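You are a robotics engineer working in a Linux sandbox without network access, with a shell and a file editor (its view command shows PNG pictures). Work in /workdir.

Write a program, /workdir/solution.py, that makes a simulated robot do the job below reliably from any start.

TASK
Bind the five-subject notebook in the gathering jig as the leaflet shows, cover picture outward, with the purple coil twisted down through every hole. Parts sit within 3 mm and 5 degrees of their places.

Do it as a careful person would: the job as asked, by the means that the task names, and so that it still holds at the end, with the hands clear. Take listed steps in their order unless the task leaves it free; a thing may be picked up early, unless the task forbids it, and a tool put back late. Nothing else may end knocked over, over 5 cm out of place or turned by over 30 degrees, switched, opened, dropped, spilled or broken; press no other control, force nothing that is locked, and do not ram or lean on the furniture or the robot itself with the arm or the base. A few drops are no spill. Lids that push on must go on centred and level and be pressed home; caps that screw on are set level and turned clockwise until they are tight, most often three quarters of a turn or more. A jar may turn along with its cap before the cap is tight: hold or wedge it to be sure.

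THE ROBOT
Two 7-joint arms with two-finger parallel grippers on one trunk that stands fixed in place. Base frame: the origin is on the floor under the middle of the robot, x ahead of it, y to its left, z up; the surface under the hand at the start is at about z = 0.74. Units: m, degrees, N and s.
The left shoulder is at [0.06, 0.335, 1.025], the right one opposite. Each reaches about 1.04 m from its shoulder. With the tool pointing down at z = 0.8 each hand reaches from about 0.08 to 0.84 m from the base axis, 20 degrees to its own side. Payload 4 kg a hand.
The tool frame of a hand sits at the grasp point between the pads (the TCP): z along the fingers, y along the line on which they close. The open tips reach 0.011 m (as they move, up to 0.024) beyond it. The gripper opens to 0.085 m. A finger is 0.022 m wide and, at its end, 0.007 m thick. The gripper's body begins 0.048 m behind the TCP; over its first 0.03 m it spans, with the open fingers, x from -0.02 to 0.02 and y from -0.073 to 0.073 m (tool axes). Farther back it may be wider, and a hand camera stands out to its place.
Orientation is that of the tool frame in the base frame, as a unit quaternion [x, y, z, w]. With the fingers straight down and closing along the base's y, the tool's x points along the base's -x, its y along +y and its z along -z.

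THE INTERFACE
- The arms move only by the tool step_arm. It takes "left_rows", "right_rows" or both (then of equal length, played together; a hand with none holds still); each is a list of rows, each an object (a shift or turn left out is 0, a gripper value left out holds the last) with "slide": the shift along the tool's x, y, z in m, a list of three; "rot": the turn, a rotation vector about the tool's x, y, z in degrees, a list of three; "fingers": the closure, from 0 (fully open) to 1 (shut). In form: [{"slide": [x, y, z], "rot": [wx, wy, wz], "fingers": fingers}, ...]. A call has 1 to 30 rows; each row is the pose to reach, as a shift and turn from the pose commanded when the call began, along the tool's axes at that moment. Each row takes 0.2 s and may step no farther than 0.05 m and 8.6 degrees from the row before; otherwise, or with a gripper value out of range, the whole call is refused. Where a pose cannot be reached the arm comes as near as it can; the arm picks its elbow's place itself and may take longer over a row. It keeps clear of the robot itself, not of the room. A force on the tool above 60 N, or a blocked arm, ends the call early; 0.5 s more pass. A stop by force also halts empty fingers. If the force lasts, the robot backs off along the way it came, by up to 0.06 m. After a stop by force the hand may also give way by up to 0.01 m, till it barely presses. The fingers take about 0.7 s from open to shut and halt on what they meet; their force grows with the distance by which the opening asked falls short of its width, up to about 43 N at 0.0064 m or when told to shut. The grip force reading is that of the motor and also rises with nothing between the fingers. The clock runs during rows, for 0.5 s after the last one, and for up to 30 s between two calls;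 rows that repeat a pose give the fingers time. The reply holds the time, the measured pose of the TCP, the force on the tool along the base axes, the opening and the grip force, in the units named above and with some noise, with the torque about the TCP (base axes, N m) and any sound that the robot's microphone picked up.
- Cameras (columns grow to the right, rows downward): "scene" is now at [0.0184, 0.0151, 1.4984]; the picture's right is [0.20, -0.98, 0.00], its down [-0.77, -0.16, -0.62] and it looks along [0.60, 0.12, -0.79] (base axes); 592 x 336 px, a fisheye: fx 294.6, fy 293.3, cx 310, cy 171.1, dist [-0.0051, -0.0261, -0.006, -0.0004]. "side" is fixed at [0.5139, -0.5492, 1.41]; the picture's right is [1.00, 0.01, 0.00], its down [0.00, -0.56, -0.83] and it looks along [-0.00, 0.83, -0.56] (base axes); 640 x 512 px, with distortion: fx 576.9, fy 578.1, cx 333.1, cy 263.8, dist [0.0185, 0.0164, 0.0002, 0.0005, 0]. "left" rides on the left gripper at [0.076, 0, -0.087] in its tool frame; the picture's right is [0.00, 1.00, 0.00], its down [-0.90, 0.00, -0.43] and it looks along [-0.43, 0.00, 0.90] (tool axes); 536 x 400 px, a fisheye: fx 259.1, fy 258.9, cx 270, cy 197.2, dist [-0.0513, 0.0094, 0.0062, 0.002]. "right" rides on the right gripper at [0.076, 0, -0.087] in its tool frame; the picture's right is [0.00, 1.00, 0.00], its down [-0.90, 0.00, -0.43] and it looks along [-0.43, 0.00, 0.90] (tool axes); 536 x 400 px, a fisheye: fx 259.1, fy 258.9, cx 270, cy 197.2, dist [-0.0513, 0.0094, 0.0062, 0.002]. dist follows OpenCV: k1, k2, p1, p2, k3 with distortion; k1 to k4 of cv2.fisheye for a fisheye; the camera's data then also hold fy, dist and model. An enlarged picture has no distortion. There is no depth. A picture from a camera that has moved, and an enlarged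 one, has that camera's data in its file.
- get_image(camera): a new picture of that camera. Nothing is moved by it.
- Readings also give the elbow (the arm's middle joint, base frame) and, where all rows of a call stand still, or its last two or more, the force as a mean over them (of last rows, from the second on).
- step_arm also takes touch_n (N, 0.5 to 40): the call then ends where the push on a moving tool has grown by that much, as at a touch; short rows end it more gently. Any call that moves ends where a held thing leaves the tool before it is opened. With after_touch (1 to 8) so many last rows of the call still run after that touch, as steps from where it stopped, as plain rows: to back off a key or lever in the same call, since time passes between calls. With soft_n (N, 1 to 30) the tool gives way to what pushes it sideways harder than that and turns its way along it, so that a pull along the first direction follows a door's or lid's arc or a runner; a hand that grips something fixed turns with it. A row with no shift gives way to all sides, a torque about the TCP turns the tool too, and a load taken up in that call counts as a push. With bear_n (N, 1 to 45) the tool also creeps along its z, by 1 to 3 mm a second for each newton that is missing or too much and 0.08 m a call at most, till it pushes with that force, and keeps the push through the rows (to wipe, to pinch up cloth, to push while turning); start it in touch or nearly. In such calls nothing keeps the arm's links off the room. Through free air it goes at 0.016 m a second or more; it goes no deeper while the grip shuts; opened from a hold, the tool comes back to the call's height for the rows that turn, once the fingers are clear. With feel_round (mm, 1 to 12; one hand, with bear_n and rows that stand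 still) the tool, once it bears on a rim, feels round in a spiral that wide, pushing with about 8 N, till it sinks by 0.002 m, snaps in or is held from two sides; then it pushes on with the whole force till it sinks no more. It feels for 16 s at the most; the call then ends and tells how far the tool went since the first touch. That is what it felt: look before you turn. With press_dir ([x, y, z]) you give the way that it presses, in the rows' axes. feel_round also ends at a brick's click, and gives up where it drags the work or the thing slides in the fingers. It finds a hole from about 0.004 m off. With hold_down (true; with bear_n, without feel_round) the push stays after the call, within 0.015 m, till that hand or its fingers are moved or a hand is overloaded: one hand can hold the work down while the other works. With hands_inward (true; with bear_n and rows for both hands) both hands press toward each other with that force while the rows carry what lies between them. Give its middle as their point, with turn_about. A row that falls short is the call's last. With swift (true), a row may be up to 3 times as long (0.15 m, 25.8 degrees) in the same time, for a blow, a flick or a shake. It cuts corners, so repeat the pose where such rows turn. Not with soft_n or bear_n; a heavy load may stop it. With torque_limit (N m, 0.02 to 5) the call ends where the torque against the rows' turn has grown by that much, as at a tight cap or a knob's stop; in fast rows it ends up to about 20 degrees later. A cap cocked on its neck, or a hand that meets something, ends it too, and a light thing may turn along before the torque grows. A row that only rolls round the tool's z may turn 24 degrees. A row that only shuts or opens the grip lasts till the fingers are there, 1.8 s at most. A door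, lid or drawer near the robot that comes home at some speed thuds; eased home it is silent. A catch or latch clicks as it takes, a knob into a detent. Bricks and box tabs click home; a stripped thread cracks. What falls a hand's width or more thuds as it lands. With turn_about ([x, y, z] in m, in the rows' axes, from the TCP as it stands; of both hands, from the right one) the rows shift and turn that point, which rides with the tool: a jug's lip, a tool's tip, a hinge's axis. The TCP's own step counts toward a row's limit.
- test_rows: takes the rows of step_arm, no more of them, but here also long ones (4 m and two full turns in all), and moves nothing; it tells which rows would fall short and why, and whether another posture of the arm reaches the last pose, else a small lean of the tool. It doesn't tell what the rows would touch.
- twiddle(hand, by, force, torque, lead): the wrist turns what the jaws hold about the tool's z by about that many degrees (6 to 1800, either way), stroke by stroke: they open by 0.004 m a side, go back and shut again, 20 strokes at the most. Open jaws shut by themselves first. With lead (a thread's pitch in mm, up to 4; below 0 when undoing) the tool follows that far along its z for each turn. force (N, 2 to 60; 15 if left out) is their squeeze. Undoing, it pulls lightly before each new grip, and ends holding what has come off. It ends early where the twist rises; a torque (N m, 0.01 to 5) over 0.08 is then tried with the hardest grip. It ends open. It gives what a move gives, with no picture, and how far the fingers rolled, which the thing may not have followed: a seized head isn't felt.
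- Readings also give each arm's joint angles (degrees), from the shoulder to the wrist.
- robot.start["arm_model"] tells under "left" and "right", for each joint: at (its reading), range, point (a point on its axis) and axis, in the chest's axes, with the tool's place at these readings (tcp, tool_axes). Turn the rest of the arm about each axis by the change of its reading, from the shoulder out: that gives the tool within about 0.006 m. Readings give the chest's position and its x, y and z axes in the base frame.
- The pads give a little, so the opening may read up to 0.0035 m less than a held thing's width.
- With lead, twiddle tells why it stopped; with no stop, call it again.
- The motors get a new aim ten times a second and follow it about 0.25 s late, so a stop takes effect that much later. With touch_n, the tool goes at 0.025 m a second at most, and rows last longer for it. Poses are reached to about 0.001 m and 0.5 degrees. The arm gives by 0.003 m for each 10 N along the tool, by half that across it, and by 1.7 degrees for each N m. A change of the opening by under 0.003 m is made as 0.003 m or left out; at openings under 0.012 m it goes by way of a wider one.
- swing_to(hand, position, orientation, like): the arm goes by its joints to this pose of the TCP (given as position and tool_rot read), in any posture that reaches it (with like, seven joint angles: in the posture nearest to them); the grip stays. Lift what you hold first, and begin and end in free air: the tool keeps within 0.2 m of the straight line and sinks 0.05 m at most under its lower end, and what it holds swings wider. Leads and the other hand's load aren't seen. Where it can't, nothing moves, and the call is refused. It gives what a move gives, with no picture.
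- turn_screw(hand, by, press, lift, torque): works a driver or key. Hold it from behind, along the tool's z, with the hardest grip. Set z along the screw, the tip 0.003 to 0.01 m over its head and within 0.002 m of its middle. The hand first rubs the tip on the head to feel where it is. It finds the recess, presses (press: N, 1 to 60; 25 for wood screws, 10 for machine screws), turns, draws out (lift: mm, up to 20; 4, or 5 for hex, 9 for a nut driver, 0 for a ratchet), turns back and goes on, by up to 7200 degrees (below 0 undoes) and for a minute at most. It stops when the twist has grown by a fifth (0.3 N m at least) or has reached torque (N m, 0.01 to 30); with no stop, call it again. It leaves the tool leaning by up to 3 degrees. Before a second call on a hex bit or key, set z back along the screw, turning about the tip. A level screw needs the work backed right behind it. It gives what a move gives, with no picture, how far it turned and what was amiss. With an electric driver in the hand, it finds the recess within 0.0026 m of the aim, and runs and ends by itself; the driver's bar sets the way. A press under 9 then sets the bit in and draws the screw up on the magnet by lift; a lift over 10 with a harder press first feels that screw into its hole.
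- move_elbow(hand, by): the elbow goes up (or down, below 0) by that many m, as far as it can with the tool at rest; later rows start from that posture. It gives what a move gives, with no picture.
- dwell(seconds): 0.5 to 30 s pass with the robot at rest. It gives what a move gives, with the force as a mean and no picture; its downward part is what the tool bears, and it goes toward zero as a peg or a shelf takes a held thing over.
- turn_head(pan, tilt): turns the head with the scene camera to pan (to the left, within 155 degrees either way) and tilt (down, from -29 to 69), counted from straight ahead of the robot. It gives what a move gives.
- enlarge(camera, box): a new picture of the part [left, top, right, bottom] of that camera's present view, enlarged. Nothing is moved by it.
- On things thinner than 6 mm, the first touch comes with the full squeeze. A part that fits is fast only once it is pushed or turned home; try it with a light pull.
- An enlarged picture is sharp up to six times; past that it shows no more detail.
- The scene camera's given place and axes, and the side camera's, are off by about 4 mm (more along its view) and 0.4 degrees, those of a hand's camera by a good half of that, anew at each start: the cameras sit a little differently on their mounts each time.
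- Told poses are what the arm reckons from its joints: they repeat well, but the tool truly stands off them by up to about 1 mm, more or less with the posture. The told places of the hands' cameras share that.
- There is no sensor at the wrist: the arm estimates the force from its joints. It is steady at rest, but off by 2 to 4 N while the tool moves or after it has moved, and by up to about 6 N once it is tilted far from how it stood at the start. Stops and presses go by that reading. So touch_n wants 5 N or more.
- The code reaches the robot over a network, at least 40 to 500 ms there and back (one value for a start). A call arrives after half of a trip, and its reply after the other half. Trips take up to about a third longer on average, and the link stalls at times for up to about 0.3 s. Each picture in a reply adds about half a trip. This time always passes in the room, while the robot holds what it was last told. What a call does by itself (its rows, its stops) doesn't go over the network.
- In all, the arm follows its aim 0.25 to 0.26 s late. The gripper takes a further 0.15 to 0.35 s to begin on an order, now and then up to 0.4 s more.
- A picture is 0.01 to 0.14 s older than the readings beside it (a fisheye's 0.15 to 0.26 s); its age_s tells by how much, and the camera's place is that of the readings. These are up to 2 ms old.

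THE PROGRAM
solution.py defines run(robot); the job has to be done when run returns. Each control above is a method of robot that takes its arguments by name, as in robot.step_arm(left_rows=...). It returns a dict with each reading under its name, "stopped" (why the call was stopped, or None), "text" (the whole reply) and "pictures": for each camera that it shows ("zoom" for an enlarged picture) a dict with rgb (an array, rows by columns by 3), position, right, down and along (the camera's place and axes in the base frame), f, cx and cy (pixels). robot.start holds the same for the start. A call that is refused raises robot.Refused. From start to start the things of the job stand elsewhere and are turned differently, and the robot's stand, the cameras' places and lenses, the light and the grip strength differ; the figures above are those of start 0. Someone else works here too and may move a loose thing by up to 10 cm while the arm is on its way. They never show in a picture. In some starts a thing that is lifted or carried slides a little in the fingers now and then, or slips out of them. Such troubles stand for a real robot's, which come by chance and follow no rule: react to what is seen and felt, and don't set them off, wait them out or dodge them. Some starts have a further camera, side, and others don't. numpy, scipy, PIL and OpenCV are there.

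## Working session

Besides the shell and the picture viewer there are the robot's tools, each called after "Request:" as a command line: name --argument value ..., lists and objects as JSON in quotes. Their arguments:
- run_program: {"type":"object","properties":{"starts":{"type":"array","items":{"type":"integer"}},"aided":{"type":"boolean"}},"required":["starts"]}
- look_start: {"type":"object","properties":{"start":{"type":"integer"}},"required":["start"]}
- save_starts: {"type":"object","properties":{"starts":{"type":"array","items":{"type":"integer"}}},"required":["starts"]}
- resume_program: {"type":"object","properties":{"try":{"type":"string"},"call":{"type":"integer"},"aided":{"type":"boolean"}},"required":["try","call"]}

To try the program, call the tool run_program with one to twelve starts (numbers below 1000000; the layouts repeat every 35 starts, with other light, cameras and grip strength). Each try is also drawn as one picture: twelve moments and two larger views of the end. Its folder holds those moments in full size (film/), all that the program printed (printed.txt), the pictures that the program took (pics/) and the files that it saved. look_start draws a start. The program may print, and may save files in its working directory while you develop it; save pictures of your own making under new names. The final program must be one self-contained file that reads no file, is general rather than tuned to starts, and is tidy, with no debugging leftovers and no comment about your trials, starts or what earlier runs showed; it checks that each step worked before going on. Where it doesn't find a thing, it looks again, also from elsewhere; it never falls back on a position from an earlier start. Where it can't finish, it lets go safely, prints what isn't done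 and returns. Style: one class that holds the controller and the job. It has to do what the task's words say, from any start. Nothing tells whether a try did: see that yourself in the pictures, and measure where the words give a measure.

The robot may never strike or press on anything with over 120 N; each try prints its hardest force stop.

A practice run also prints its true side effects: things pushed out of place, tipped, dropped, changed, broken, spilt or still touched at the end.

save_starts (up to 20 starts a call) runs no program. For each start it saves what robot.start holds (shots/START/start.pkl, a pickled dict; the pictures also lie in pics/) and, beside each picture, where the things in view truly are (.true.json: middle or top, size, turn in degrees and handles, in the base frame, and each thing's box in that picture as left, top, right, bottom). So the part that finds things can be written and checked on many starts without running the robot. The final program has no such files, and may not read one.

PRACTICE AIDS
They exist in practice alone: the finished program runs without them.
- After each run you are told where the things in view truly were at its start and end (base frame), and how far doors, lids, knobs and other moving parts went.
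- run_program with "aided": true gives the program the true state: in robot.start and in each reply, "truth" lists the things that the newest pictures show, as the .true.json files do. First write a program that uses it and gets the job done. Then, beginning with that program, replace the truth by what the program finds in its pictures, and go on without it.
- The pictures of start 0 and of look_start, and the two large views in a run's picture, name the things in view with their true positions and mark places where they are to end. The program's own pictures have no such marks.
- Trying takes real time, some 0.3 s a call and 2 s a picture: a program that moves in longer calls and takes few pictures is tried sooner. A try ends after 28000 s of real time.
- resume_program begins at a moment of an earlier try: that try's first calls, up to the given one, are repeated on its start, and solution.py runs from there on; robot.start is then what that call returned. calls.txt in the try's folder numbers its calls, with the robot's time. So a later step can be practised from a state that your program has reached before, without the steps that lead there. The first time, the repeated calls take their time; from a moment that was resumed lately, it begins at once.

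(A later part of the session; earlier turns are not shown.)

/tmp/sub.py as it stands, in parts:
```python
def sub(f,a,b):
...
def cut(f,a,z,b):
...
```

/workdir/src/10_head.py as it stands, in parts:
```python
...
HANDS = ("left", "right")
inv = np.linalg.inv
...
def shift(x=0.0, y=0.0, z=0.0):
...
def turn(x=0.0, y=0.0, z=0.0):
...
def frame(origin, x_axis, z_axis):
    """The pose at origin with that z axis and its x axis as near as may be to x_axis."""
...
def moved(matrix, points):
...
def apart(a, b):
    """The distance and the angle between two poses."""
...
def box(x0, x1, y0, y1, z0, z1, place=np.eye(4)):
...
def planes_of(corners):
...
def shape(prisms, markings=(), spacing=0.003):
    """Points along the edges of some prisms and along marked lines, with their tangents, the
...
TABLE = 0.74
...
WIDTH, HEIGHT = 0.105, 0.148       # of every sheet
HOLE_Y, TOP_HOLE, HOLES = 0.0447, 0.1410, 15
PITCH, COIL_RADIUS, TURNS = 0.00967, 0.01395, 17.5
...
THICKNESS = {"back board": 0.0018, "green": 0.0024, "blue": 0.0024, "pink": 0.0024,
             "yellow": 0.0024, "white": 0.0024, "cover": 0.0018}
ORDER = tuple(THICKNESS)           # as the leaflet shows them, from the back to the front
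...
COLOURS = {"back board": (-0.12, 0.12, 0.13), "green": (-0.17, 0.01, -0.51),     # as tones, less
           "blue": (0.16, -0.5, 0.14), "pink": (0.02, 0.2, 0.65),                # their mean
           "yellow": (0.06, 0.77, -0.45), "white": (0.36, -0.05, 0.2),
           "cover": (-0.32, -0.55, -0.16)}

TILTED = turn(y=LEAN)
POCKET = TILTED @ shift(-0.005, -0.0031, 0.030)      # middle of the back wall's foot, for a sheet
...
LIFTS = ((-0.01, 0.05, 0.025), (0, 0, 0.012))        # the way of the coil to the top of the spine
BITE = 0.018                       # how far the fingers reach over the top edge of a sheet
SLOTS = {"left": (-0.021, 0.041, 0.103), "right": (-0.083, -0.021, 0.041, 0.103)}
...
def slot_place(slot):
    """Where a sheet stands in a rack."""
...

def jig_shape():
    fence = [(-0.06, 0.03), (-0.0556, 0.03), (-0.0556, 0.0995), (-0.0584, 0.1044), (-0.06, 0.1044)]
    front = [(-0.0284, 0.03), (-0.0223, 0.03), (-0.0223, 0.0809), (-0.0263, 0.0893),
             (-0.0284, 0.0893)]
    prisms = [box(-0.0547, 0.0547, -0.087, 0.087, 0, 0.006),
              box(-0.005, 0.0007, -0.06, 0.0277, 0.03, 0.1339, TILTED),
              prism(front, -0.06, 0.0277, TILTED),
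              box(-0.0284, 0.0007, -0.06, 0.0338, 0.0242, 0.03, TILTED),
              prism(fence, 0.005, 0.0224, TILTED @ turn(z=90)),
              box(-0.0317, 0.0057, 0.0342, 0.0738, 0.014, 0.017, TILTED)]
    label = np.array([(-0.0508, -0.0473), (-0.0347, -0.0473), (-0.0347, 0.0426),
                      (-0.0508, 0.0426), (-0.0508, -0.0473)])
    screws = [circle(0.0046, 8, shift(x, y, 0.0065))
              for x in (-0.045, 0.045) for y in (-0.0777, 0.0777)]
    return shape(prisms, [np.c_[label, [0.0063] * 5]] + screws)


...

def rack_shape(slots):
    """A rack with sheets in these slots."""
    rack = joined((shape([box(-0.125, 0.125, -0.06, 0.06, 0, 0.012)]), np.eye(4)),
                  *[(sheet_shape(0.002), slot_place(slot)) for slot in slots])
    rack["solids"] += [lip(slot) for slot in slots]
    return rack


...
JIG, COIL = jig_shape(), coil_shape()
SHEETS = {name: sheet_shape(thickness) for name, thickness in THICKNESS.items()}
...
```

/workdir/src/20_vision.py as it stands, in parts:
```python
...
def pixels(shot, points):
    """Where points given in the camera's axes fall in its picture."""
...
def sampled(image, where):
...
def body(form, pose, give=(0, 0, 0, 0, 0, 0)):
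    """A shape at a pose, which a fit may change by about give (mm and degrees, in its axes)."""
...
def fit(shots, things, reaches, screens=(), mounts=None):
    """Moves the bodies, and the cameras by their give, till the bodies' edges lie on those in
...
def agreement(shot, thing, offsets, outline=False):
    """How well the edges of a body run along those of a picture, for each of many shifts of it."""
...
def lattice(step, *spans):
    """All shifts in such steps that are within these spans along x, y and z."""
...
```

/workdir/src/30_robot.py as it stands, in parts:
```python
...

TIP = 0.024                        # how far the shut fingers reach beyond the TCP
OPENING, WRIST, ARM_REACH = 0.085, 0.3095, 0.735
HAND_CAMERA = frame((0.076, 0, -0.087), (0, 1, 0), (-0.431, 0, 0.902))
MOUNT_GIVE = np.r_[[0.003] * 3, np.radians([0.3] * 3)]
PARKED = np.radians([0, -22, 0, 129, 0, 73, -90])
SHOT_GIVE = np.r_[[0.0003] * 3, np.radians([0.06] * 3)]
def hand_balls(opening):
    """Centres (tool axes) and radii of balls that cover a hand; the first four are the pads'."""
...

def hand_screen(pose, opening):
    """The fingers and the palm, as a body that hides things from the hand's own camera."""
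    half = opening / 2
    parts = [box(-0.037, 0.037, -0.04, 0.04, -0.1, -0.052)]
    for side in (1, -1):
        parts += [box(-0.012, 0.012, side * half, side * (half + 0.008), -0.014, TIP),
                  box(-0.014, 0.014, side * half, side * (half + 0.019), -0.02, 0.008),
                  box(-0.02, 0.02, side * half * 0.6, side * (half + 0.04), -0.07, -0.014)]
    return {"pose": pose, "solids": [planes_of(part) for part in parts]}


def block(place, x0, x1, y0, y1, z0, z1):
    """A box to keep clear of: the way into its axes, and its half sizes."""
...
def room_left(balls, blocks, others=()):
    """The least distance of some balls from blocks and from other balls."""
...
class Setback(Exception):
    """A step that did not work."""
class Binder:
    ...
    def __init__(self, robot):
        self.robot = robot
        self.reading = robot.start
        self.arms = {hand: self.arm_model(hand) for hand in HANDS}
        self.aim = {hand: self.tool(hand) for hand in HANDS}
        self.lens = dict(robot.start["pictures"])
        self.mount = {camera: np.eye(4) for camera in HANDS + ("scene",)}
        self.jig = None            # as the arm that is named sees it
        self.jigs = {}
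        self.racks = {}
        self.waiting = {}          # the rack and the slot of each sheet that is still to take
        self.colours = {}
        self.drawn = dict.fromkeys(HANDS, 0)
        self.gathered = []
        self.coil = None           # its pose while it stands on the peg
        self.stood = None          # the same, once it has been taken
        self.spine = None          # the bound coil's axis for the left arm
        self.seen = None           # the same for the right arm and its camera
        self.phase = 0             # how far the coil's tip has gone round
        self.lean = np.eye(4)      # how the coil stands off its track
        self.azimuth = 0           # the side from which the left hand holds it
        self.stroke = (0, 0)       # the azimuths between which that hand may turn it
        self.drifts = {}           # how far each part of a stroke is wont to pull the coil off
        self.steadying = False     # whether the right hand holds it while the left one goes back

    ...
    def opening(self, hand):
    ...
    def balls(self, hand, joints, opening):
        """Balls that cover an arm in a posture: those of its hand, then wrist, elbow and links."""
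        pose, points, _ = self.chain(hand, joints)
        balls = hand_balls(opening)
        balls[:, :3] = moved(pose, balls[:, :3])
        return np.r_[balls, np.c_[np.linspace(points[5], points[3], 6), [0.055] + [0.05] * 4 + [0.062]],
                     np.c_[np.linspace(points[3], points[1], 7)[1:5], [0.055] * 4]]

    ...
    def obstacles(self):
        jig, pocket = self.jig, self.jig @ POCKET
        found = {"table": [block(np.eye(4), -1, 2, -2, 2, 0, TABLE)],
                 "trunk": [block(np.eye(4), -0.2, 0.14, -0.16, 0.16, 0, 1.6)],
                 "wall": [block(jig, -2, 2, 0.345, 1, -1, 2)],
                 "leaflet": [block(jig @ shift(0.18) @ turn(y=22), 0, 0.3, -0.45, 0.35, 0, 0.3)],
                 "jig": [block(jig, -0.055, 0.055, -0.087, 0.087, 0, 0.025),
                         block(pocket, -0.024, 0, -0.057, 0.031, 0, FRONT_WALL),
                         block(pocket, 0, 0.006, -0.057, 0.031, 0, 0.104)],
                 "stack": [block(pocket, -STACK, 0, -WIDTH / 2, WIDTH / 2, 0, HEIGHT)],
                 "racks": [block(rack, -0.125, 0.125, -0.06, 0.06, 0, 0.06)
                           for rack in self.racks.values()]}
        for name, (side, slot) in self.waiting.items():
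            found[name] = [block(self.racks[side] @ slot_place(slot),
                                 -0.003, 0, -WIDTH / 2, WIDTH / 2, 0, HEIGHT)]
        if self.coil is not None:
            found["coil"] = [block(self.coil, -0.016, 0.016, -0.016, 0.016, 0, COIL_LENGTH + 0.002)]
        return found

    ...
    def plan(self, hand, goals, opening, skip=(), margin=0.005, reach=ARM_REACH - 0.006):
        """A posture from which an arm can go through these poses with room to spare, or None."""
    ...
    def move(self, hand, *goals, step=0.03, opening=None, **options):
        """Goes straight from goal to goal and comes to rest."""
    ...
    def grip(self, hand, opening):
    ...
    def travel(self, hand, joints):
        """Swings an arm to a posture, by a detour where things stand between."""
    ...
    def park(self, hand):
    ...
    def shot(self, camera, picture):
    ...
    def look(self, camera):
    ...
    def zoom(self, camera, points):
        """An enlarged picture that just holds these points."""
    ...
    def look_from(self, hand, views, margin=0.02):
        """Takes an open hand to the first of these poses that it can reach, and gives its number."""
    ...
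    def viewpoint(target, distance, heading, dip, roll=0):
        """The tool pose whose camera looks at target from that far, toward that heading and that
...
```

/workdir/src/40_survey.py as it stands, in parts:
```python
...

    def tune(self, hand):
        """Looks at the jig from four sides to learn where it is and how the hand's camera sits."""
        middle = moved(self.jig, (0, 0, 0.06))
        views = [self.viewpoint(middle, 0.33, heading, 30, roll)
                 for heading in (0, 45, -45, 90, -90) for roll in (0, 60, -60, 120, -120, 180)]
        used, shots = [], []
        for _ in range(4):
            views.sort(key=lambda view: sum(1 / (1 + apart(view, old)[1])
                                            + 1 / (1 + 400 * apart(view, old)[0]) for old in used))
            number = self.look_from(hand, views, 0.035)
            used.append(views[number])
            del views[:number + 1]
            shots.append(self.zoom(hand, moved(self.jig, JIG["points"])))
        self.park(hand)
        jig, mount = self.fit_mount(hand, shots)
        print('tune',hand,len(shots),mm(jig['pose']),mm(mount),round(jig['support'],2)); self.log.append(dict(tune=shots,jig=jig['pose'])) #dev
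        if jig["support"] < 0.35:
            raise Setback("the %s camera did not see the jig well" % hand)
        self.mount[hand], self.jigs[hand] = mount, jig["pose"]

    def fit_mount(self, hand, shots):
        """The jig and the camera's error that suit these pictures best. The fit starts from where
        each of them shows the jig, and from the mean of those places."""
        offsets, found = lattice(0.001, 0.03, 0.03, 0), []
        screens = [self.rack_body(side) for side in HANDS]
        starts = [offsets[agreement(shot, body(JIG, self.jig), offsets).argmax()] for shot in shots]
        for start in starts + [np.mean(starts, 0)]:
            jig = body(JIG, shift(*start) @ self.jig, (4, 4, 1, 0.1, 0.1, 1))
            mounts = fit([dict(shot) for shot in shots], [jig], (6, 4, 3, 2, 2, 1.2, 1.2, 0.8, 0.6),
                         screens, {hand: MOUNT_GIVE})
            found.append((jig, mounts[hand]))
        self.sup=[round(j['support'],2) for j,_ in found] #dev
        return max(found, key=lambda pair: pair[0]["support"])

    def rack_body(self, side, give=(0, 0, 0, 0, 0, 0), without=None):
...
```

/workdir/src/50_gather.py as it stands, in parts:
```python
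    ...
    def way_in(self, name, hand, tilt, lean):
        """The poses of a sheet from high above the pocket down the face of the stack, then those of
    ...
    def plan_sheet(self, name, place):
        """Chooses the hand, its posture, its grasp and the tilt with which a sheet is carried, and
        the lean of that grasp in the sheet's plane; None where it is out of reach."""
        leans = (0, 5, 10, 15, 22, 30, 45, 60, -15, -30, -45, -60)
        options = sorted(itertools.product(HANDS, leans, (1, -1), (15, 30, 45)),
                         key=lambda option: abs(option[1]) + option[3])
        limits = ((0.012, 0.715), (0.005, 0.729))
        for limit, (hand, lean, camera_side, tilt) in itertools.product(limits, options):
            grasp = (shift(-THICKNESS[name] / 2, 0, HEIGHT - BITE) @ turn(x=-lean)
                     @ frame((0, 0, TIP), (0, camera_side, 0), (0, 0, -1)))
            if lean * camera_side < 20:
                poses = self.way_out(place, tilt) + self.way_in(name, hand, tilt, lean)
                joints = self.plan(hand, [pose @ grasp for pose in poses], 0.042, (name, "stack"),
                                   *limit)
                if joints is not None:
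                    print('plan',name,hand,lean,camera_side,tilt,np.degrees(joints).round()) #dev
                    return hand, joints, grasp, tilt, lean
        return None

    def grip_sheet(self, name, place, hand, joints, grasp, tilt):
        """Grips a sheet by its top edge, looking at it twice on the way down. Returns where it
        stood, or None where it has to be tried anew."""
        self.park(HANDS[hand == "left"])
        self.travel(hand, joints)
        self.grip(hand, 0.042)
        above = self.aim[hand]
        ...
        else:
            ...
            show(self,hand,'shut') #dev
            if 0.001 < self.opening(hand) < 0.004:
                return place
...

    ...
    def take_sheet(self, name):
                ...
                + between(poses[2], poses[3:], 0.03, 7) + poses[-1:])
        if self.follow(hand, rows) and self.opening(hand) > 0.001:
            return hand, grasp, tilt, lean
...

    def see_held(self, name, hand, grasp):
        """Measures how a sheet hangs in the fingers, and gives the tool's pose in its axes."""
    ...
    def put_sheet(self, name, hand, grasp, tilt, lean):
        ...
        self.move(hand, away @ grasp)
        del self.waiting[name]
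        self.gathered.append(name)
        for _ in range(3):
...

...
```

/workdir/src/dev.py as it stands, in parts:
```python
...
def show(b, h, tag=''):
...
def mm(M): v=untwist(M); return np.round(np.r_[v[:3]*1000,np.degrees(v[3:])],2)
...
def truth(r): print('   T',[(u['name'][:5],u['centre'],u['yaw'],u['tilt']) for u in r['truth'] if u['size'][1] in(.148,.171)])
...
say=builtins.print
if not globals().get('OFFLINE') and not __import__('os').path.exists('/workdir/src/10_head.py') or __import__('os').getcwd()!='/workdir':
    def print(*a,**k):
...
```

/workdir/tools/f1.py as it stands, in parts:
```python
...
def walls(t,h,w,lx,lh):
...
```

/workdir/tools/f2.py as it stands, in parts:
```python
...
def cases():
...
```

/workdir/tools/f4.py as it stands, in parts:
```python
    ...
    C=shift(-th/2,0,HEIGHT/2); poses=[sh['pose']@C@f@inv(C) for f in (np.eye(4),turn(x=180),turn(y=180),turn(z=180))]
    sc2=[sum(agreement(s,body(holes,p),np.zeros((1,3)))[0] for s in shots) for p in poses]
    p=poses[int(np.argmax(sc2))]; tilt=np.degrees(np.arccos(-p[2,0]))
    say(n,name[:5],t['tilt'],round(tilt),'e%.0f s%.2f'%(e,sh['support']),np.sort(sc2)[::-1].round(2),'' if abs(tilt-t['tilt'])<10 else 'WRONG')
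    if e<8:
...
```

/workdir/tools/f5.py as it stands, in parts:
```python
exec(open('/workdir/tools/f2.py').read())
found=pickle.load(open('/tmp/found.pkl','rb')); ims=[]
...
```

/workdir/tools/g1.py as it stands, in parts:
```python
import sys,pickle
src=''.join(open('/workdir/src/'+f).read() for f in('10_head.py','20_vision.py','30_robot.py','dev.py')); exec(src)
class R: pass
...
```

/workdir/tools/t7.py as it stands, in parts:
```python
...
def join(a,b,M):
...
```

View /workdir/v/a.png

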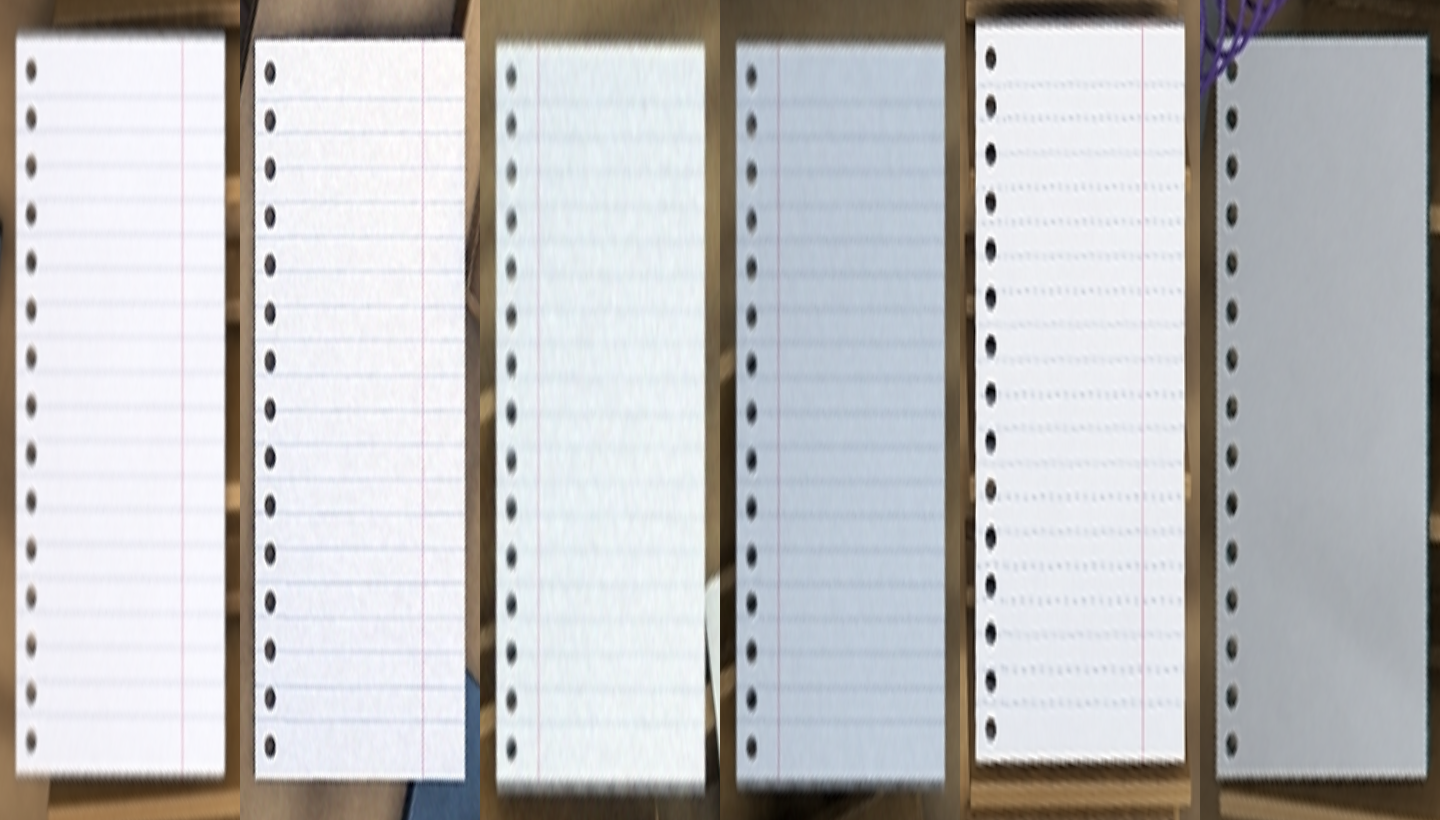

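```bash
cd /workdir && cat >> /tmp/hunt.py <<'E'

def right_way(shot, name, pose):
    """How well a sheet's marks suit that pose: the holes are on its left, either face has its
    margin line on the viewer's left, and only the cover's front is coloured."""
    sight = moved(inv(pose), shot["eye"][:3, 3]) - (0, 0, HEIGHT / 2)
    facing = -sight[0] / np.linalg.norm(sight)

    def tone(ys, zs):
        grid = [[(-THICKNESS[name] * (facing > 0), y, z) for z in zs] for y in ys]
        return sampled(shot["tones"], pixels(shot, moved(inv(shot["eye"]) @ pose, grid)))

    row = tone([HOLE_Y], HEIGHT / 2 + PITCH * np.arange(-7, 7, 0.5))[0, :, 0]
    holes = np.clip(row[1::2] - row[::2], -0.3, 0.3).mean()
    face = tone(np.sign(facing) * np.arange(0.028, 0.037, 0.0005), np.arange(0.01, 0.14, 0.002))
    if name == "cover":
        front = np.sign(facing) * (np.median(tone((-0.03, 0.03), np.arange(0.03, 0.12, 0.005))[..., 2]))*-1
    else:
        front = np.linalg.norm(np.median(face[3:-3] - (face[:-6] + face[6:]) / 2, axis=1), axis=1).max()
    return abs(facing) * np.array([holes,front])
E
python3 - <<'E'
s=open('/workdir/tools/f4.py').read()
s=s.replace("sc2=[sum(agreement(s,body(holes,p),np.zeros((1,3)))[0] for s in shots) for p in poses]","sc3=np.array([sum(right_way(s,name,p) for s in shots) for p in poses]); sc2=sc3.sum(1)")
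s=s.replace("np.sort(sc2)[::-1].round(2)","sc3[np.argsort(-sc2)].T.round(3).ravel()")
open('/workdir/tools/f4.py','w').write(s)
E
python3 tools/f4.py
```

```text
175 back  129 81 e73 s0.79 [ 0.144  0.144  0.048 -0.029  0.08   0.004  0.08   0.004] WRONG
175 green 97 84 e16 s0.41 [ 0.016 -0.002 -0.005 -0.016  0.01   0.01   0.012  0.012] WRONG
176 white 180 180 e4 s0.92 [ 1.299  1.315 -0.004 -0.002  0.083  0.004  0.083  0.004] 
176 cover 20 20 e6 s0.87 [ 1.22   0.026  1.19   0.006  2.355  2.37  -2.368 -2.353] 
177 blue 30 30 e4 s0.93 [ 0.451  0.455 -0.008  0.006  0.042  0.005  0.042  0.005] 
177 pink 128 129 e3 s0.78 [ 0.32   0.255  0.043 -0.04   0.021  0.008  0.022  0.008] 
178 white 172 172 e3 s0.97 [ 1.035  1.027  0.001 -0.011  0.074  0.003  0.074  0.003] 
178 cover 29 28 e4 s0.81 [ 0.372  0.032  0.388 -0.009  1.382  1.386 -1.379 -1.375] 
179 white 0 0 e3 s0.88 [ 1.21   1.19  -0.004 -0.002  0.067  0.003  0.067  0.003] 
179 cover 129 129 e2 s0.95 [ 0.217  0.165  0.048 -0.048  0.005 -0.005 -0.005  0.005] 
180 back  112 38 e188 s0.27 [ 0.052 -0.005 -0.023 -0.061  0.021  0.021  0.01   0.01 ] WRONG
180 green 38 38 e3 s0.90 [ 0.469  0.477  0.072 -0.075  0.042  0.012  0.042  0.012] 
182 blue 112 68 e5 s0.70 [ 0.023 -0.017 -0.023 -0.061  0.016  0.016  0.003  0.003] WRONG
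182 pink 101 101 e2 s0.81 [ 0.088  0.06   0.025 -0.03   0.011  0.005  0.011  0.005] 
183 white 0 0 e6 s0.88 [ 1.032  0.989 -0.007 -0.003  0.084  0.003  0.083  0.003] 
183 cover 17 6 e5 s0.56 [-0.012 -0.16   0.058 -0.239  2.492  2.49  -2.487 -2.49 ] WRONG
184 white 180 180 e5 s0.93 [ 1.255  1.255 -0.031  0.026  0.097  0.004  0.097  0.004] 
184 cover 180 180 e5 s0.98 [ 1.259  1.252 -0.01   0.013  0.028 -0.026  0.026 -0.029] 
185 yello 180 86 e834 s0.18 [ 0.007 -0.002 -0.003 -0.007  0.004  0.004  0.003  0.003] WRONG
185 cover 129 51 e2 s0.90 [ 0.324  0.057  0.38  -0.055  0.21   0.209 -0.208 -0.209] WRONG
186 blue 31 31 e5 s0.82 [ 0.391  0.412 -0.011  0.015  0.048  0.002  0.048  0.002] 
186 pink 128 128 e3 s0.79 [ 0.307  0.252  0.029 -0.03   0.023  0.002  0.023  0.002] 
```

```bash
cd /workdir && cp -r src /tmp/src_before_recover && cat /tmp/sub.py && python3 - <<'E'
exec(open('/tmp/sub.py').read())
sub('10_head.py','''           "cover": (-0.32, -0.55, -0.16)}
''','''           "cover": (-0.32, -0.55, -0.16), "wood": (-0.2, 0.37, 0.1)}
''')
sub('10_head.py','''def jig_shape():''','''def edge_grasp(name, lean, camera_side, edge=0, along=0.0, pitch=0):
    """The tool pose, in a sheet's axes, that grips its top edge or the one that many degrees round,
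    that far along it. The hand leans in the sheet's plane and is pitched out of it."""
    half = (WIDTH if edge % 180 else HEIGHT) / 2
    return (shift(-THICKNESS[name] / 2, 0, HEIGHT / 2) @ turn(x=edge) @ shift(0, along, half - BITE)
            @ turn(x=-lean) @ turn(y=pitch) @ frame((0, 0, TIP), (0, camera_side, 0), (0, 0, -1)))


def jig_shape():''')
sub('10_head.py','''BITE = 0.018 ''','''TIP = 0.024                        # how far the shut fingers reach beyond the TCP
BITE = 0.018 ''')
sub('30_robot.py','''TIP = 0.024                        # how far the shut fingers reach beyond the TCP
''','')
sub('50_gather.py','''            grasp = (shift(-THICKNESS[name] / 2, 0, HEIGHT - BITE) @ turn(x=-lean)
                     @ frame((0, 0, TIP), (0, camera_side, 0), (0, 0, -1)))
''','''            grasp = edge_grasp(name, lean, camera_side)
''')
# obstacles
sub('30_robot.py','''                 "leaflet": [block(jig @ shift(0.18) @ turn(y=22), 0, 0.3, -0.45, 0.35, 0, 0.3)],
''','''                 "leaflet": [block(jig @ shift(0.18) @ turn(y=22), 0, 0.3, -0.45, 0.35, 0, 0.3)],
                 "other work": [block(jig, -0.16, 0.3, -1, -0.33, 0, 0.025),
                                block(jig, -0.2, 0.3, -1, -0.58, 0, 0.08)],
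''')
sub('30_robot.py','''                 "racks": [block(rack, -0.125, 0.125, -0.06, 0.06, 0, 0.06)
                           for rack in self.racks.values()]}
''','''                 "racks": [block(rack, -0.125, 0.125, -0.06, 0.06, 0, 0.012)
                           for rack in self.racks.values()]}
        for side, rack in self.racks.items():
            found["racks"] += [block(rack @ slot_place(slot), x, 0.006, -0.056, 0.056, -0.004, z)
                               for slot in SLOTS[side] for x, z in ((0, 0.044), (-0.012, 0.014))]
        if self.fallen is not None:
            found["fallen"] = [block(self.fallen, -0.003, 0, -WIDTH / 2, WIDTH / 2, 0, HEIGHT)]
''')
sub('30_robot.py','''        self.gathered = []
''','''        self.gathered = []
        self.fallen = None         # the pose of a sheet that has dropped
        self.loads = {}            # balls that cover what a hand swings along, in its tool axes
''')
sub('30_robot.py','''        balls = hand_balls(opening)
        balls[:, :3]''','''        balls = np.r_[hand_balls(opening), self.loads.get(hand, np.zeros((0, 4)))]
        balls[:, :3]''')
sub('40_survey.py','''        middle = moved(self.jig, (0, 0, 0.06))
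        views''','''        XX
        views''')
cut('40_survey.py','    def tune(self, hand):','        jig, mount = self.fit_mount','''    def look_round(self, hand, middle, points):
        """Pictures of these points from four sides round their middle, by a hand's camera."""
        views = [self.viewpoint(middle, 0.33, heading, 30, roll)
                 for heading in (0, 45, -45, 90, -90) for roll in (0, 60, -60, 120, -120, 180)]
        used, shots = [], []
        for _ in range(4):
            views.sort(key=lambda view: sum(1 / (1 + apart(view, old)[1])
                                            + 1 / (1 + 400 * apart(view, old)[0]) for old in used))
            number = self.look_from(hand, views, 0.035)
            used.append(views[number])
            del views[:number + 1]
            shots.append(self.zoom(hand, points))
        self.park(hand)
        return shots

    def tune(self, hand):
        """Learns from all sides where the jig is for a hand and how its camera sits."""
        shots = self.look_round(hand, moved(self.jig, (0, 0, 0.06)), moved(self.jig, JIG["points"]))
''')
open('src/20_vision.py','a').write('''

def likeness(shot, names):
    """Where a picture has the colour of one of these sheets, and where that of the wood."""
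    table = lattice(0.01, 0.15, 0.28, 0) + (0.58, 0.17, TABLE)
    table = pixels(shot, moved(inv(shot["eye"]), table))
    table = table[((table > 20) & (table < np.array(shot["rgb"].shape[1::-1]) - 20)).all(1)]
    tone = shot["tones"] - np.median(sampled(shot["tones"], table[None]), (0, 1)) + COLOURS["wood"]
    gaps = np.array([np.linalg.norm((tone - colour) * (0.45, 1, 1), axis=2)
                     for colour in COLOURS.values()])
    nearest = np.where(gaps.min(0) < 0.3, np.array(list(COLOURS))[gaps.argmin(0)], "")
    return cv2.GaussianBlur(np.float32(np.dstack([np.isin(nearest, names), nearest == "wood"])),
                            (0, 0), 3)


def hunt(shots, names, middle, others):
    """The pose in which a sheet that lies anyhow near middle, but not at one of the other points,
    best covers the patches of these colours. The best of many guesses are varied, round by round."""
    grid = lattice(1 / 7, 0, 4 / 7, 4 / 7)
    inside = np.abs(grid).max(1) < 0.5
    patches, chance = [likeness(shot, names) for shot in shots], np.random.default_rng(0)
    centres = middle + chance.normal(size=(9000, 3)) * (0.08, 0.06, 0.025)
    spins = Rotation.from_euler("xyz", chance.normal(size=(9000, 3)) * (0.15, 3, 0.4)).as_matrix()
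    for spread in 0.8 ** np.arange(12):
        points = centres[:, None] + (grid * (0, WIDTH, HEIGHT)) @ spins.transpose(0, 2, 1)
        scores = -4 * ((centres - middle) ** 2).sum(1) - (cdist(centres, others).min(1) < 0.02)
        scores -= points[:, inside, 2].min(1) < TABLE - 0.005
        for shot, patch in zip(shots, patches):
            sheet, wood = sampled(patch, pixels(shot, moved(inv(shot["eye"]), points))).T
            sight = centres - shot["eye"][:3, 3]
            facing = np.abs((sight * spins[:, :, 0]).sum(1)) / np.linalg.norm(sight, axis=1)
            scores += facing * np.where(inside[:, None], sheet - 0.2 - 0.8 * wood, -1.5 * sheet).mean(0)
        best = np.repeat(np.argsort(-scores)[:60], 25)
        steps = chance.normal(size=(len(best), 6)) * spread
        steps[::25] = 0
        centres = centres[best] + 0.015 * steps[:, :3]
        spins = Rotation.from_rotvec(0.2 * steps[:, 3:]).as_matrix() @ spins[best]
    return frame(centres[0], spins[0, :, 0], spins[0, :, 2]) @ shift(z=-HEIGHT / 2)


def marks(shot, name, pose):
    """How well a sheet's holes, and how well its face, suit that pose. Either face of a section has
    its margin line on the viewer's left; of the cover, only the front is coloured."""
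    sight = moved(inv(pose), shot["eye"][:3, 3]) - (0, 0, HEIGHT / 2)
    facing = -sight[0] / np.linalg.norm(sight)

    def face(image, ys, zs):
        grid = [[(-THICKNESS[name] * (facing > 0), y, z) for z in zs] for y in ys]
        return sampled(image, pixels(shot, moved(inv(shot["eye"]) @ pose, grid)))

    heights = HEIGHT / 2 + PITCH * np.arange(-7, 7, 0.5)
    row = face(shot["tones"], [HOLE_Y], heights)[0, :, 0]
    holes = abs(facing) * np.clip(row[1::2] - row[::2], -0.3, 0.3).mean()
    if name == "cover":
        return holes, facing * (face(likeness(shot, [name]), (-0.03, 0.03), heights)[..., 0].mean() - 0.2)
    strip = face(shot["tones"], np.sign(facing) * np.arange(0.028, 0.037, 0.0005), heights)
    line = np.median(strip[3:-3] - (strip[:-6] + strip[6:]) / 2, axis=1)
    return holes, abs(facing) * np.linalg.norm(line, axis=1).max()
''')
open('src/52_recover.py','w').write('''
    # ------------------------------------------------------------ picking up a fallen sheet

    def place_fallen(self, name, shots, middle):
        """The pose of a fallen sheet near middle in these pictures, or None."""
        others = [self.racks[side] @ slot_place(slot) for side, slot in self.waiting.values()]
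        others = [moved(pose, (0, 0, HEIGHT / 2)) for pose in others + [self.jig @ POCKET @ shift(0.01)]]
        sheet = body(shape([box(-THICKNESS[name], 0, -WIDTH / 2, WIDTH / 2, 0, HEIGHT)]),
                     hunt(shots, [name] + ["white"] * (name == "cover"), middle, others), (6, 6, 6, 5, 5, 5))
        fit(shots, [sheet], (8, 6, 4, 3, 2, 1.2, 0.8),
            [self.rack_body(side) for side in HANDS] + [body(JIG, self.jig)])
        pose, centre = sheet["pose"], shift(-THICKNESS[name] / 2, 0, HEIGHT / 2)
        for mark, flip in enumerate((turn(x=180), turn(y=180))):
            self.mk=[round(float(sum(marks(shot, name, way)[mark] for shot in shots)),3) for way in (pose, pose @ centre @ flip @ inv(centre))]; print(' marks',self.mk) #dev
            pose = max((pose, pose @ centre @ flip @ inv(centre)),
                       key=lambda way: sum(marks(shot, name, way)[mark] for shot in shots))
        self.sup=sheet['support']; print(' fallen',moved(pose,(0,0,HEIGHT/2)).round(3),round(np.degrees(np.arccos(-pose[2,0]))),round(sheet['support'],2)) #dev
        return pose if sheet["support"] > 0.55 else None

    def plan_handover(self, name, giver, pinch):
        """How a sheet that one hand holds by that pinch gets to the other: the postures of both where
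        they meet, then the taker's posture above the jig, its grasp, the tilt and the lean."""
        taker = HANDS[giver == "left"]
        spins = Rotation.random(4000, 0).as_matrix()
        for lean, tilt, camera_side in itertools.product((0, -30, 30, -45, 45, -60), (15, 30), (1, -1)):
            grasp = edge_grasp(name, lean, camera_side)
            hands = [np.c_[moved(pose, balls[:, :3]), balls[:, 3]]
                     for pose, balls in ((pinch, hand_balls(0.02)), (grasp, hand_balls(0.03)))]
            if lean * camera_side >= 20 or room_left(hands[0], (), hands[1]) < 0.005:
                continue
            way = [pose @ grasp for pose in self.way_in(name, taker, tilt, lean)]
            above = self.plan(taker, way, 0.042, ("stack", "fallen"))
            if above is None:
                continue
            strain = sum(np.linalg.norm(MEETING + spins @ moved(pose, (0, 0, -WRIST))
                                        - self.arms[hand]["points"][1] - (0.3, 0, 0.2), axis=1) ** 2
                         for hand, pose in ((giver, pinch), (taker, grasp)))
            for spin in spins[np.argsort(strain)[:12]]:
                place = frame(MEETING, spin[:, 0], spin[:, 2])
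                met = [self.plan(hand, [place @ pose @ shift(z=z) for z in depths], 0.03, margin=0.04)
                       for hand, pose, depths in ((giver, pinch, (0, -0.06)), (taker, grasp, (-0.06, 0)))]
                if not any(joints is None for joints in met):
                    print(' handover',taker,lean,tilt,camera_side,np.degrees(met).round()) #dev
                    return met, above, grasp, tilt, lean
        return None

    def plan_pinch(self, name):
        """Chooses a hand and a free edge of the fallen sheet. Returns the hand, its posture, its poses
        down to the edge and up again, its grasp, and the plan of the handover."""
        blocks = [part for kind, parts in self.obstacles().items() for part in parts if kind != "fallen"]
        balls, options = hand_balls(0.025), []
        for edge, share, lean, camera_side, pitch in itertools.product(
                (90, 180, 270), np.linspace(-1, 1, 7), range(-60, 61, 20), (1, -1), range(-30, 31, 10)):
            along = share * ((HEIGHT if edge % 180 else WIDTH) / 2 - BITE)
            tool = self.fallen @ edge_grasp(name, lean, camera_side, edge, along, pitch)
            room = room_left(np.c_[moved(tool, balls[:, :3]), balls[:, 3]], blocks)
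            if room > 0.002:
                options.append((abs(pitch) + abs(lean) / 5 - 1500 * min(room, 0.012), tool,
                                edge_grasp(name, lean, camera_side, edge, along)))
        print(' options',len(options)) #dev
        for (_, tool, pinch), hand in itertools.product(sorted(options, key=lambda o: o[0]), HANDS):
            before = tool @ shift(z=-0.045)
            way = [shift(z=0.14) @ before, before, tool, shift(z=0.17) @ tool]
            joints = self.plan(hand, way, 0.025, ("fallen",), 0.002)
            handover = joints is not None and self.plan_handover(name, hand, pinch)
            if handover:
                print(' pinch',hand,round(_,1),mm(inv(tool)@self.fallen@pinch)[3:],moved(pinch,(0,0,TIP)).round(3),tool[:3,2].round(2),np.degrees(joints).round()) #dev
                return hand, joints, way, pinch, handover
        raise Setback("the fallen %s sheet has no free edge within reach" % name)
''')
sub('30_robot.py','''PARKED = ''','''MEETING = np.array([0.5, 0, 1.1])  # where a sheet is passed from hand to hand
PARKED = ''')
E
cat > tools/f6.py <<'E'
exec(open('/workdir/tools/f2.py').read())
print=lambda *a,**k: L.append(' '.join(map(str,a)))
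for n,b,d,t in cases():
    if len(sys.argv)>1 and n not in sys.argv[1:]: continue
    name=d['name']; L=[]; b.fallen=None; b.loads={}; t0=time.time()
    first=[k for k in ORDER if k in b.waiting and ORDER.index(k)<ORDER.index(name)]
    for k in first+[name]: del b.waiting[k]
    middle=np.r_[moved(d['lost'],(0,0,HEIGHT/2))[:2],TABLE+.05]
    b.fallen=b.place_fallen(name,[dict(s,give=SHOT_GIVE*3) for s in d['shots']],middle); t1=time.time()
    if b.fallen is not None:
        try: b.plan_pinch(name)
        except Setback as e: L.append('NONE')
    say(n,name[:5],t['tilt'],'e%.0f'%(1000*np.linalg.norm(moved(b.fallen,(-.001,0,HEIGHT/2))-t['centre'])) if b.fallen is not None else None,' '.join(' '.join(L[2:]).split()),'%.0f+%.0fs'%(t1-t0,time.time()-t1),flush=True)
E
timeout 560 python3 tools/f6.py
```

```text
def sub(f,a,b):
    f='/workdir/src/'+f; s=open(f).read(); assert s.count(a)==1,(f,a,s.count(a)); open(f,'w').write(s.replace(a,b))
def cut(f,a,z,b):
    f='/workdir/src/'+f; s=open(f).read(); assert s.count(a)==1,(f,a,s.count(a)); i=s.index(a); j=s.index(z,i+1) if z else len(s); open(f,'w').write(s[:i]+b+s[j:])
175 back  129 None fallen [ 0.524 -0.025 0.807] 91 0.14 1+0s
175 green 97 None fallen [0.643 0.367 0.814] 83 0.38 1+0s
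176 white 180 e4 fallen [0.578 0.032 0.807] 180 0.92 options 90 handover left 0 30 1 [[ 52. -10. 13. 120. -20. 11. 73.] [ 12. -17. -4. 100. -26. 59. -77.]] pinch right 3.7 [-10. 0. -0.] [-0.001 -0.034 0.074] [ 0.54 0.82 -0.17] [-42. 81. -74. 132. 13. -33. 162.] 1+1s
176 cover 20 e7 fallen [0.693 0.409 0.806] 11 0.61 options 33 NONE 3+0s
177 blue 30 e4 fallen [ 0.822 -0.108 0.781] 30 0.92 options 75 handover right -60 15 1 [[ -3. 36. -6. 106. -78. 94. 41.] [ -43. 33. -28. 128. -72. 85. -127.]] pinch left 5.1 [10. 0. 0.] [-0.001 0.034 0.074] [ 0.25 -0.84 -0.48] [ -1. 68. -28. 42. -39. 53. 153.] 1+2s
177 pink 128 e3 fallen [0.586 0.373 0.814] 129 0.78 options 167 handover left 0 15 1 [[ -63. 27. -111. 124. -42. 1. 126.] [ -4. -30. -8. 124. -53. 45. -54.]] pinch right -18.0 [0. 0. 0.] [-0.001 -0.034 0.111] [0.11 0.99 0. ] [ -1. 98. -91. 84. -1. 0. 138.] 1+0s
178 white 172 e3 fallen [0.489 0.081 0.753] 172 0.97 options 0 NONE 1+0s
178 cover 29 e4 fallen [0.733 0.383 0.778] 28 0.81 options 86 handover right -45 15 1 [[ -6. 27. -13. 108. -78. 62. 139.] [-35. 35. -27. 92. -51. 81. -50.]] pinch left 12.7 [20. -0. 0.] [-0.001 0.034 0.018] [ 0.67 -0.06 -0.74] [-46. 25. -40. 107. 15. 13. 97.] 3+1s
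179 white 0 e3 fallen [ 0.734 -0.149 0.804] 0 0.88 options 159 handover left 0 15 1 [[ -53. 33. -103. 133. -35. -22. 123.] [ -27. -21. -8. 124. -68. 68. -19.]] pinch right 12.0 [30. 0. 0.] [-0.001 -0.034 0.018] [ 0.24 0.83 -0.5 ] [-32. 48. -29. 82. -46. 59. 24.] 1+0s
179 cover 129 e2 fallen [0.594 0.353 0.812] 129 0.95 options 158 handover left 0 15 1 [[ -63. 27. -111. 124. -42. 1. 126.] [ -3. -30. -8. 124. -53. 44. -55.]] pinch right -18.0 [-0. 0. -0.] [-0.001 -0.034 0.111] [0.31 0.95 0. ] [ -0. 94. -84. 97. 17. -25. 116.] 3+2s
180 back  112 None fallen [0.363 0.018 0.798] 128 0.33 1+0s
180 green 38 e3 fallen [0.706 0.474 0.8 ] 38 0.9 options 32 NONE 1+1s
182 blue 112 e6 fallen [ 0.566 -0.032 0.839] 69 0.63 options 17 NONE 1+2s
182 pink 101 e2 fallen [0.525 0.345 0.827] 101 0.82 options 121 handover left 0 15 1 [[ 24. -10. -6. 118. -57. 22. 112.] [ 6. -17. -14. 97. -21. 59. -87.]] pinch right -6.9 [-0. -0. -0.] [-0.001 -0.034 0.093] [ 0.32 0.89 -0.33] [ 5. 61. -69. 103. -20. -25. 85.] 1+1s
183 white 0 e5 fallen [ 0.648 -0.059 0.806] 0 0.88 options 163 handover left 0 15 1 [[ -53. 33. -103. 133. -36. -23. 124.] [ -27. -21. -8. 124. -68. 68. -19.]] pinch right 6.8 [20. -0. -0.] [-0.001 -0.034 0.018] [ 0.18 0.92 -0.35] [-35. 49. -37. 101. -58. 53. 43.] 1+1s
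183 cover 17 e5 fallen [0.698 0.33 0.801] 6 0.56 options 10 NONE 3+0s
184 white 180 e5 fallen [0.551 0.008 0.807] 180 0.93 options 89 handover left 0 15 1 [[ -53. 33. -103. 133. -36. -23. 124.] [ -27. -21. -9. 124. -68. 68. -19.]] pinch right 11.6 [-20. -0. 0.] [-0.001 -0.034 0.018] [-0.14 0.93 -0.35] [ -17. 60. -28. 68. -46. 75. -151.] 1+1s
184 cover 180 e5 fallen [0.585 0.468 0.807] 180 0.98 options 30 handover left 0 15 1 [[ -67. 23. -115. 123. -64. 4. 145.] [ 12. -30. -2. 124. -43. 37. -65.]] pinch right 16.3 [-20. -0. 0.] [-0.001 -0.034 0.13 ] [ 0.3 0.89 -0.34] [ 29. 62. -47. 79. -6. -16. 139.] 3+2s
185 yello 180 None fallen [ 0.372 -0.121 0.809] 79 0.22 1+0s
185 cover 129 e2 fallen [0.612 0.344 0.812] 129 0.89 options 122 handover left 0 15 1 [[ 29. -11. -5. 116. -47. 21. 100.] [ 6. -17. -14. 97. -21. 59. -87.]] pinch right -14.0 [ 0. 0. -0.] [-0.001 -0.034 0.111] [ 0.39 0.88 -0.26] [ 2. 74. -78. 96. -21. -28. 130.] 3+1s
186 blue 31 e5 fallen [0.736 0.103 0.783] 31 0.82 options 67 handover left 30 15 -1 [[-40. 45. -68. 109. -65. 38. 147.] [-31. 11. -17. 95. -52. 80. -51.]] pinch right -4.0 [-10. -0. -0.] [-0.001 0.023 0.018] [ 0.78 0.1 -0.62] [ 43. 37. -10. 88. 76. 39. 4.] 1+4s
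186 pink 128 e3 fallen [0.63 0.393 0.814] 128 0.78 options 180 handover left 0 15 1 [[ -63. 27. -111. 124. -42. 1. 126.] [ 14. -30. -1. 124. -41. 36. -67.]] pinch right -18.0 [ 0. 0. -0.] [-0.001 -0.034 0.111] [0.36 0.93 0.01] [ 6. 98. -91. 87. 8. -25. 129.] 1+0s
```

```bash
cd /workdir && python3 - <<'E'
exec(open('/tmp/sub.py').read())
sub('10_head.py','''def rack_shape(slots):''','''def walls(side):
    """The place and the bounds of each wall and lip of a rack."""
    return [(slot_place(slot), (x, 0.006, -0.056, 0.056, -0.004, z))
            for slot in SLOTS[side] for x, z in ((0, 0.044), (-0.012, 0.014))]


def rack_shape(slots):''')
sub('30_robot.py','''            found["racks"] += [block(rack @ slot_place(slot), x, 0.006, -0.056, 0.056, -0.004, z)
                               for slot in SLOTS[side] for x, z in ((0, 0.044), (-0.012, 0.014))]
''','''            found["racks"] += [block(rack @ place, *bounds) for place, bounds in walls(side)]
''')
sub('52_recover.py','''        fit(shots, [sheet], (8, 6, 4, 3, 2, 1.2, 0.8),
            [self.rack_body(side) for side in HANDS] + [body(JIG, self.jig)])
''','''        screens = [self.rack_body(side) for side in HANDS]
        for side, rack in zip(HANDS, screens):
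            rack["solids"] += [planes_of(box(*bounds, place)) for place, bounds in walls(side)]
        fit(shots, [sheet], (8, 6, 4, 3, 2, 1.2, 0.8), screens + [body(JIG, self.jig)])
''')
sub('52_recover.py',"(90, 180, 270), np.linspace","(0, 90, 180, 270), np.linspace")
open('src/52_recover.py','a').write('''
    def find_fallen(self, name, hand, dropped):
        """Looks for a sheet below where it was dropped, and then farther about."""
        for aside in ((0, 0), (0.08, 0), (-0.08, 0)):
            middle = np.r_[dropped[:2] + aside, TABLE + 0.05]
            around = middle + box(-0.15, 0.15, -0.12, 0.12, -0.03, 0.06)
            shots = self.look_round(hand, middle, around) + [self.zoom("scene", around)]
            self.fallen = self.place_fallen(name, shots, middle)
            self.log.append(dict(fallen=shots,pose=self.fallen)); self.note(shots,[body(SHEETS[name],self.fallen)] if self.fallen is not None else []); self.truth() #dev
            if self.fallen is not None:
                return
        raise Setback("the %s sheet has fallen and was not found" % name)

    def carry(self, hand, grasp, joints):
        """Swings an arm with a sheet to a posture, and tells whether it still holds it."""
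        centres = moved(inv(grasp), [(0, y * WIDTH / 4, z * HEIGHT / 6) for y in (-1, 1) for z in (1, 3, 5)])
        self.loads = {hand: np.c_[centres, [0.036] * 6]}
        try:
            self.travel(hand, joints)
        except Setback:
            if self.holds_sheet(hand):
                raise
        finally:
            self.loads = {}
        return self.holds_sheet(hand)

    def hand_over(self, name, giver, pinch, meeting, grasp):
        """Lets the other hand grip the top edge of the sheet, and tells whether it has it."""
        taker = HANDS[giver == "left"]
        goal = self.tool(giver) @ inv(self.see_held(name, giver, pinch)) @ grasp
        self.grip(taker, 0.03)
        self.travel(taker, meeting)
        self.move(taker, goal @ shift(z=-0.04))
        if self.move(taker, goal, step=0.005, touch_n=8):
            self.grip(taker, 0)
        show(self,taker,'taken'); show(self,giver,'giver'); self.note([self.zoom('scene',moved(goal,box(-.1,.1,-.1,.1,-.05,.17)))],[]) #dev
        if not self.holds_sheet(taker):
            raise Setback("the %s sheet could not be passed to the other hand" % name)
        self.grip(giver, 0.02)
        self.move(giver, self.aim[giver] @ shift(z=-0.06), step=0.015)
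        self.loads = {taker: self.sheet_balls(grasp)}
        self.park(giver)

    def pick_up(self, name, hand, dropped):
        """Pinches a fallen sheet by a free edge and passes it to the other hand, which carries it
        over the jig. Returns what take_sheet does."""
        self.waiting.pop(name, None)
        self.find_fallen(name, hand, dropped)
        giver, joints, way, pinch, (met, above, grasp, tilt, lean) = self.plan_pinch(name)
        taker = HANDS[giver == "left"]
        self.grip(giver, 0.025)
        self.travel(giver, joints)
        self.move(giver, way[1], step=0.02, touch_n=10)
        self.move(giver, way[2], step=0.004, touch_n=8)
        show(self,giver,'at %.1f'%(1000*apart(self.aim[giver],way[2])[0])); self.note([self.zoom('scene',moved(way[2],box(-.12,.12,-.12,.12,-.1,.12))),self.look(giver)],[]) #dev
        self.grip(giver, 0)
        show(self,giver,'pinched') #dev
        self.move(giver, shift(z=0.04) @ way[2], step=0.005)
        self.move(giver, way[3], step=0.015)
        show(self,giver,'lifted'); self.truth() #dev
        self.fallen = None
        if not self.carry(giver, pinch, met[0]):
            return None
        self.hand_over(name, giver, pinch, met[1], grasp)
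        if not self.carry(taker, grasp, above):
            return None
        self.move(taker, self.way_in(name, taker, tilt, lean)[1] @ grasp)
        return taker, grasp, tilt, lean
''')
sub('52_recover.py','''        centres = moved(inv(grasp), [(0, y * WIDTH / 4, z * HEIGHT / 6) for y in (-1, 1) for z in (1, 3, 5)])
        self.loads = {hand: np.c_[centres, [0.036] * 6]}
''','''        self.loads = {hand: sheet_balls(grasp)}
''')
sub('52_recover.py','self.sheet_balls','sheet_balls')
sub('30_robot.py','''def hand_screen(''','''def sheet_balls(grasp):
    """The same for a sheet in that grasp."""
    centres = [(0, y * WIDTH / 4, z * HEIGHT / 6) for y in (-1, 1) for z in (1, 3, 5)]
    return np.c_[moved(inv(grasp), centres), [0.036] * 6]


def hand_screen(''')
sub('50_gather.py','''    def grip_sheet(self''','''    def holds_sheet(self, hand):
        return 0.001 < self.opening(hand) < 0.004

    def grip_sheet(self''')
sub('50_gather.py','if 0.001 < self.opening(hand) < 0.004:','if self.holds_sheet(hand):')
sub('50_gather.py','and self.opening(hand) > 0.001:','and self.holds_sheet(hand):')
sub('50_gather.py','        del self.waiting[name]\n','        self.waiting.pop(name, None)\n')
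E
sed -i 's/\[dict(s,give=SHOT_GIVE\*3) for s in d\[.shots.\]\]/d["shots"]/' tools/f6.py; timeout 500 python3 tools/f6.py 176 180 183 182 175 | cut -c1-250
for r in 176 177 178 179 182 183 184 185 186; do echo $r $(grep 'saved lost' runs/040_start$r/log.txt | while read a b t; do echo $b $(grep -E "[ =]$t" runs/040_start$r/calls.txt | head -1 | cut -c1-40); done); done; head -3 runs/040_start176/calls.txt
```

```text
175 back  129 None fallen [ 0.524 -0.026 0.807] 91 0.13 1+0s
175 green 97 None fallen [0.644 0.367 0.814] 82 0.37 1+0s
176 white 180 e3 fallen [0.578 0.033 0.806] 180 0.88 options 380 handover left 0 30 1 [[ 52. -10. 13. 120. -20. 11. 73.] [ 12. -17. -4. 100. -26. 59. -77.]] pinch right 4.8 [-10. 0. -0.] [-0.001 -0.034 0.074] [ 0.54 0.82 -0.17] [-42. 81. -74. 132. 13
176 cover 20 e4 fallen [0.688 0.405 0.808] 19 0.87 options 53 NONE 3+0s
180 back  112 None fallen [0.362 0.018 0.798] 52 0.31 1+0s
180 green 38 e2 fallen [0.707 0.475 0.798] 39 0.85 options 73 NONE 1+1s
182 blue 112 None fallen [ 0.565 -0.032 0.837] 68 0.55 1+0s
182 pink 101 e1 fallen [0.525 0.345 0.826] 101 0.76 options 148 handover left 0 15 1 [[ 24. -10. -6. 118. -57. 22. 112.] [ 6. -17. -14. 97. -21. 59. -87.]] pinch right -6.2 [-0. -0. -0.] [-0.001 -0.034 0.093] [ 0.32 0.89 -0.33] [ 5. 61. -69. 103. -19
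183 white 0 e2 fallen [ 0.649 -0.059 0.803] 1 0.76 options 176 handover left 0 15 1 [[ -49. 64. -101. 130. -29. -14. 145.] [ -27. -21. -8. 124. -68. 68. -19.]] pinch right 7.9 [20. 0. 0.] [-0.001 -0.034 0.018] [ 0.48 0.8 -0.36] [-55. 70. -80. 123. -3
183 cover 17 None fallen [0.695 0.33 0.801] 8 0.53 3+0s
176 lost5 147 333.6 s step_arm lost6 178 417.1 s step_arm
177 lost2 94 230.8 s step_arm lost3 125 295.2 s step_arm
178 lost5 144 293.6 s step_arm lost6 175 358.6 s step_arm
179 lost5 147 357.4 s step_arm lost6 178 418.4 s step_arm
182 lost2 90 199.2 s step_arm lost3 121 273.8 s step_arm
183 lost5 146 293.7 s step_arm lost6 177 355.7 s step_arm
184 lost5 151 281.1 s step_arm lost6 182 333.4 s step_arm
185 lost4 143 291.7 s step_arm lost6 174 359.2 s step_arm
186 lost2 87 186.1 s step_arm lost3 119 238.8 s step_arm
1 2.7 s swing_to
2 5.5 s swing_to
3 12.3 s swing_to
```

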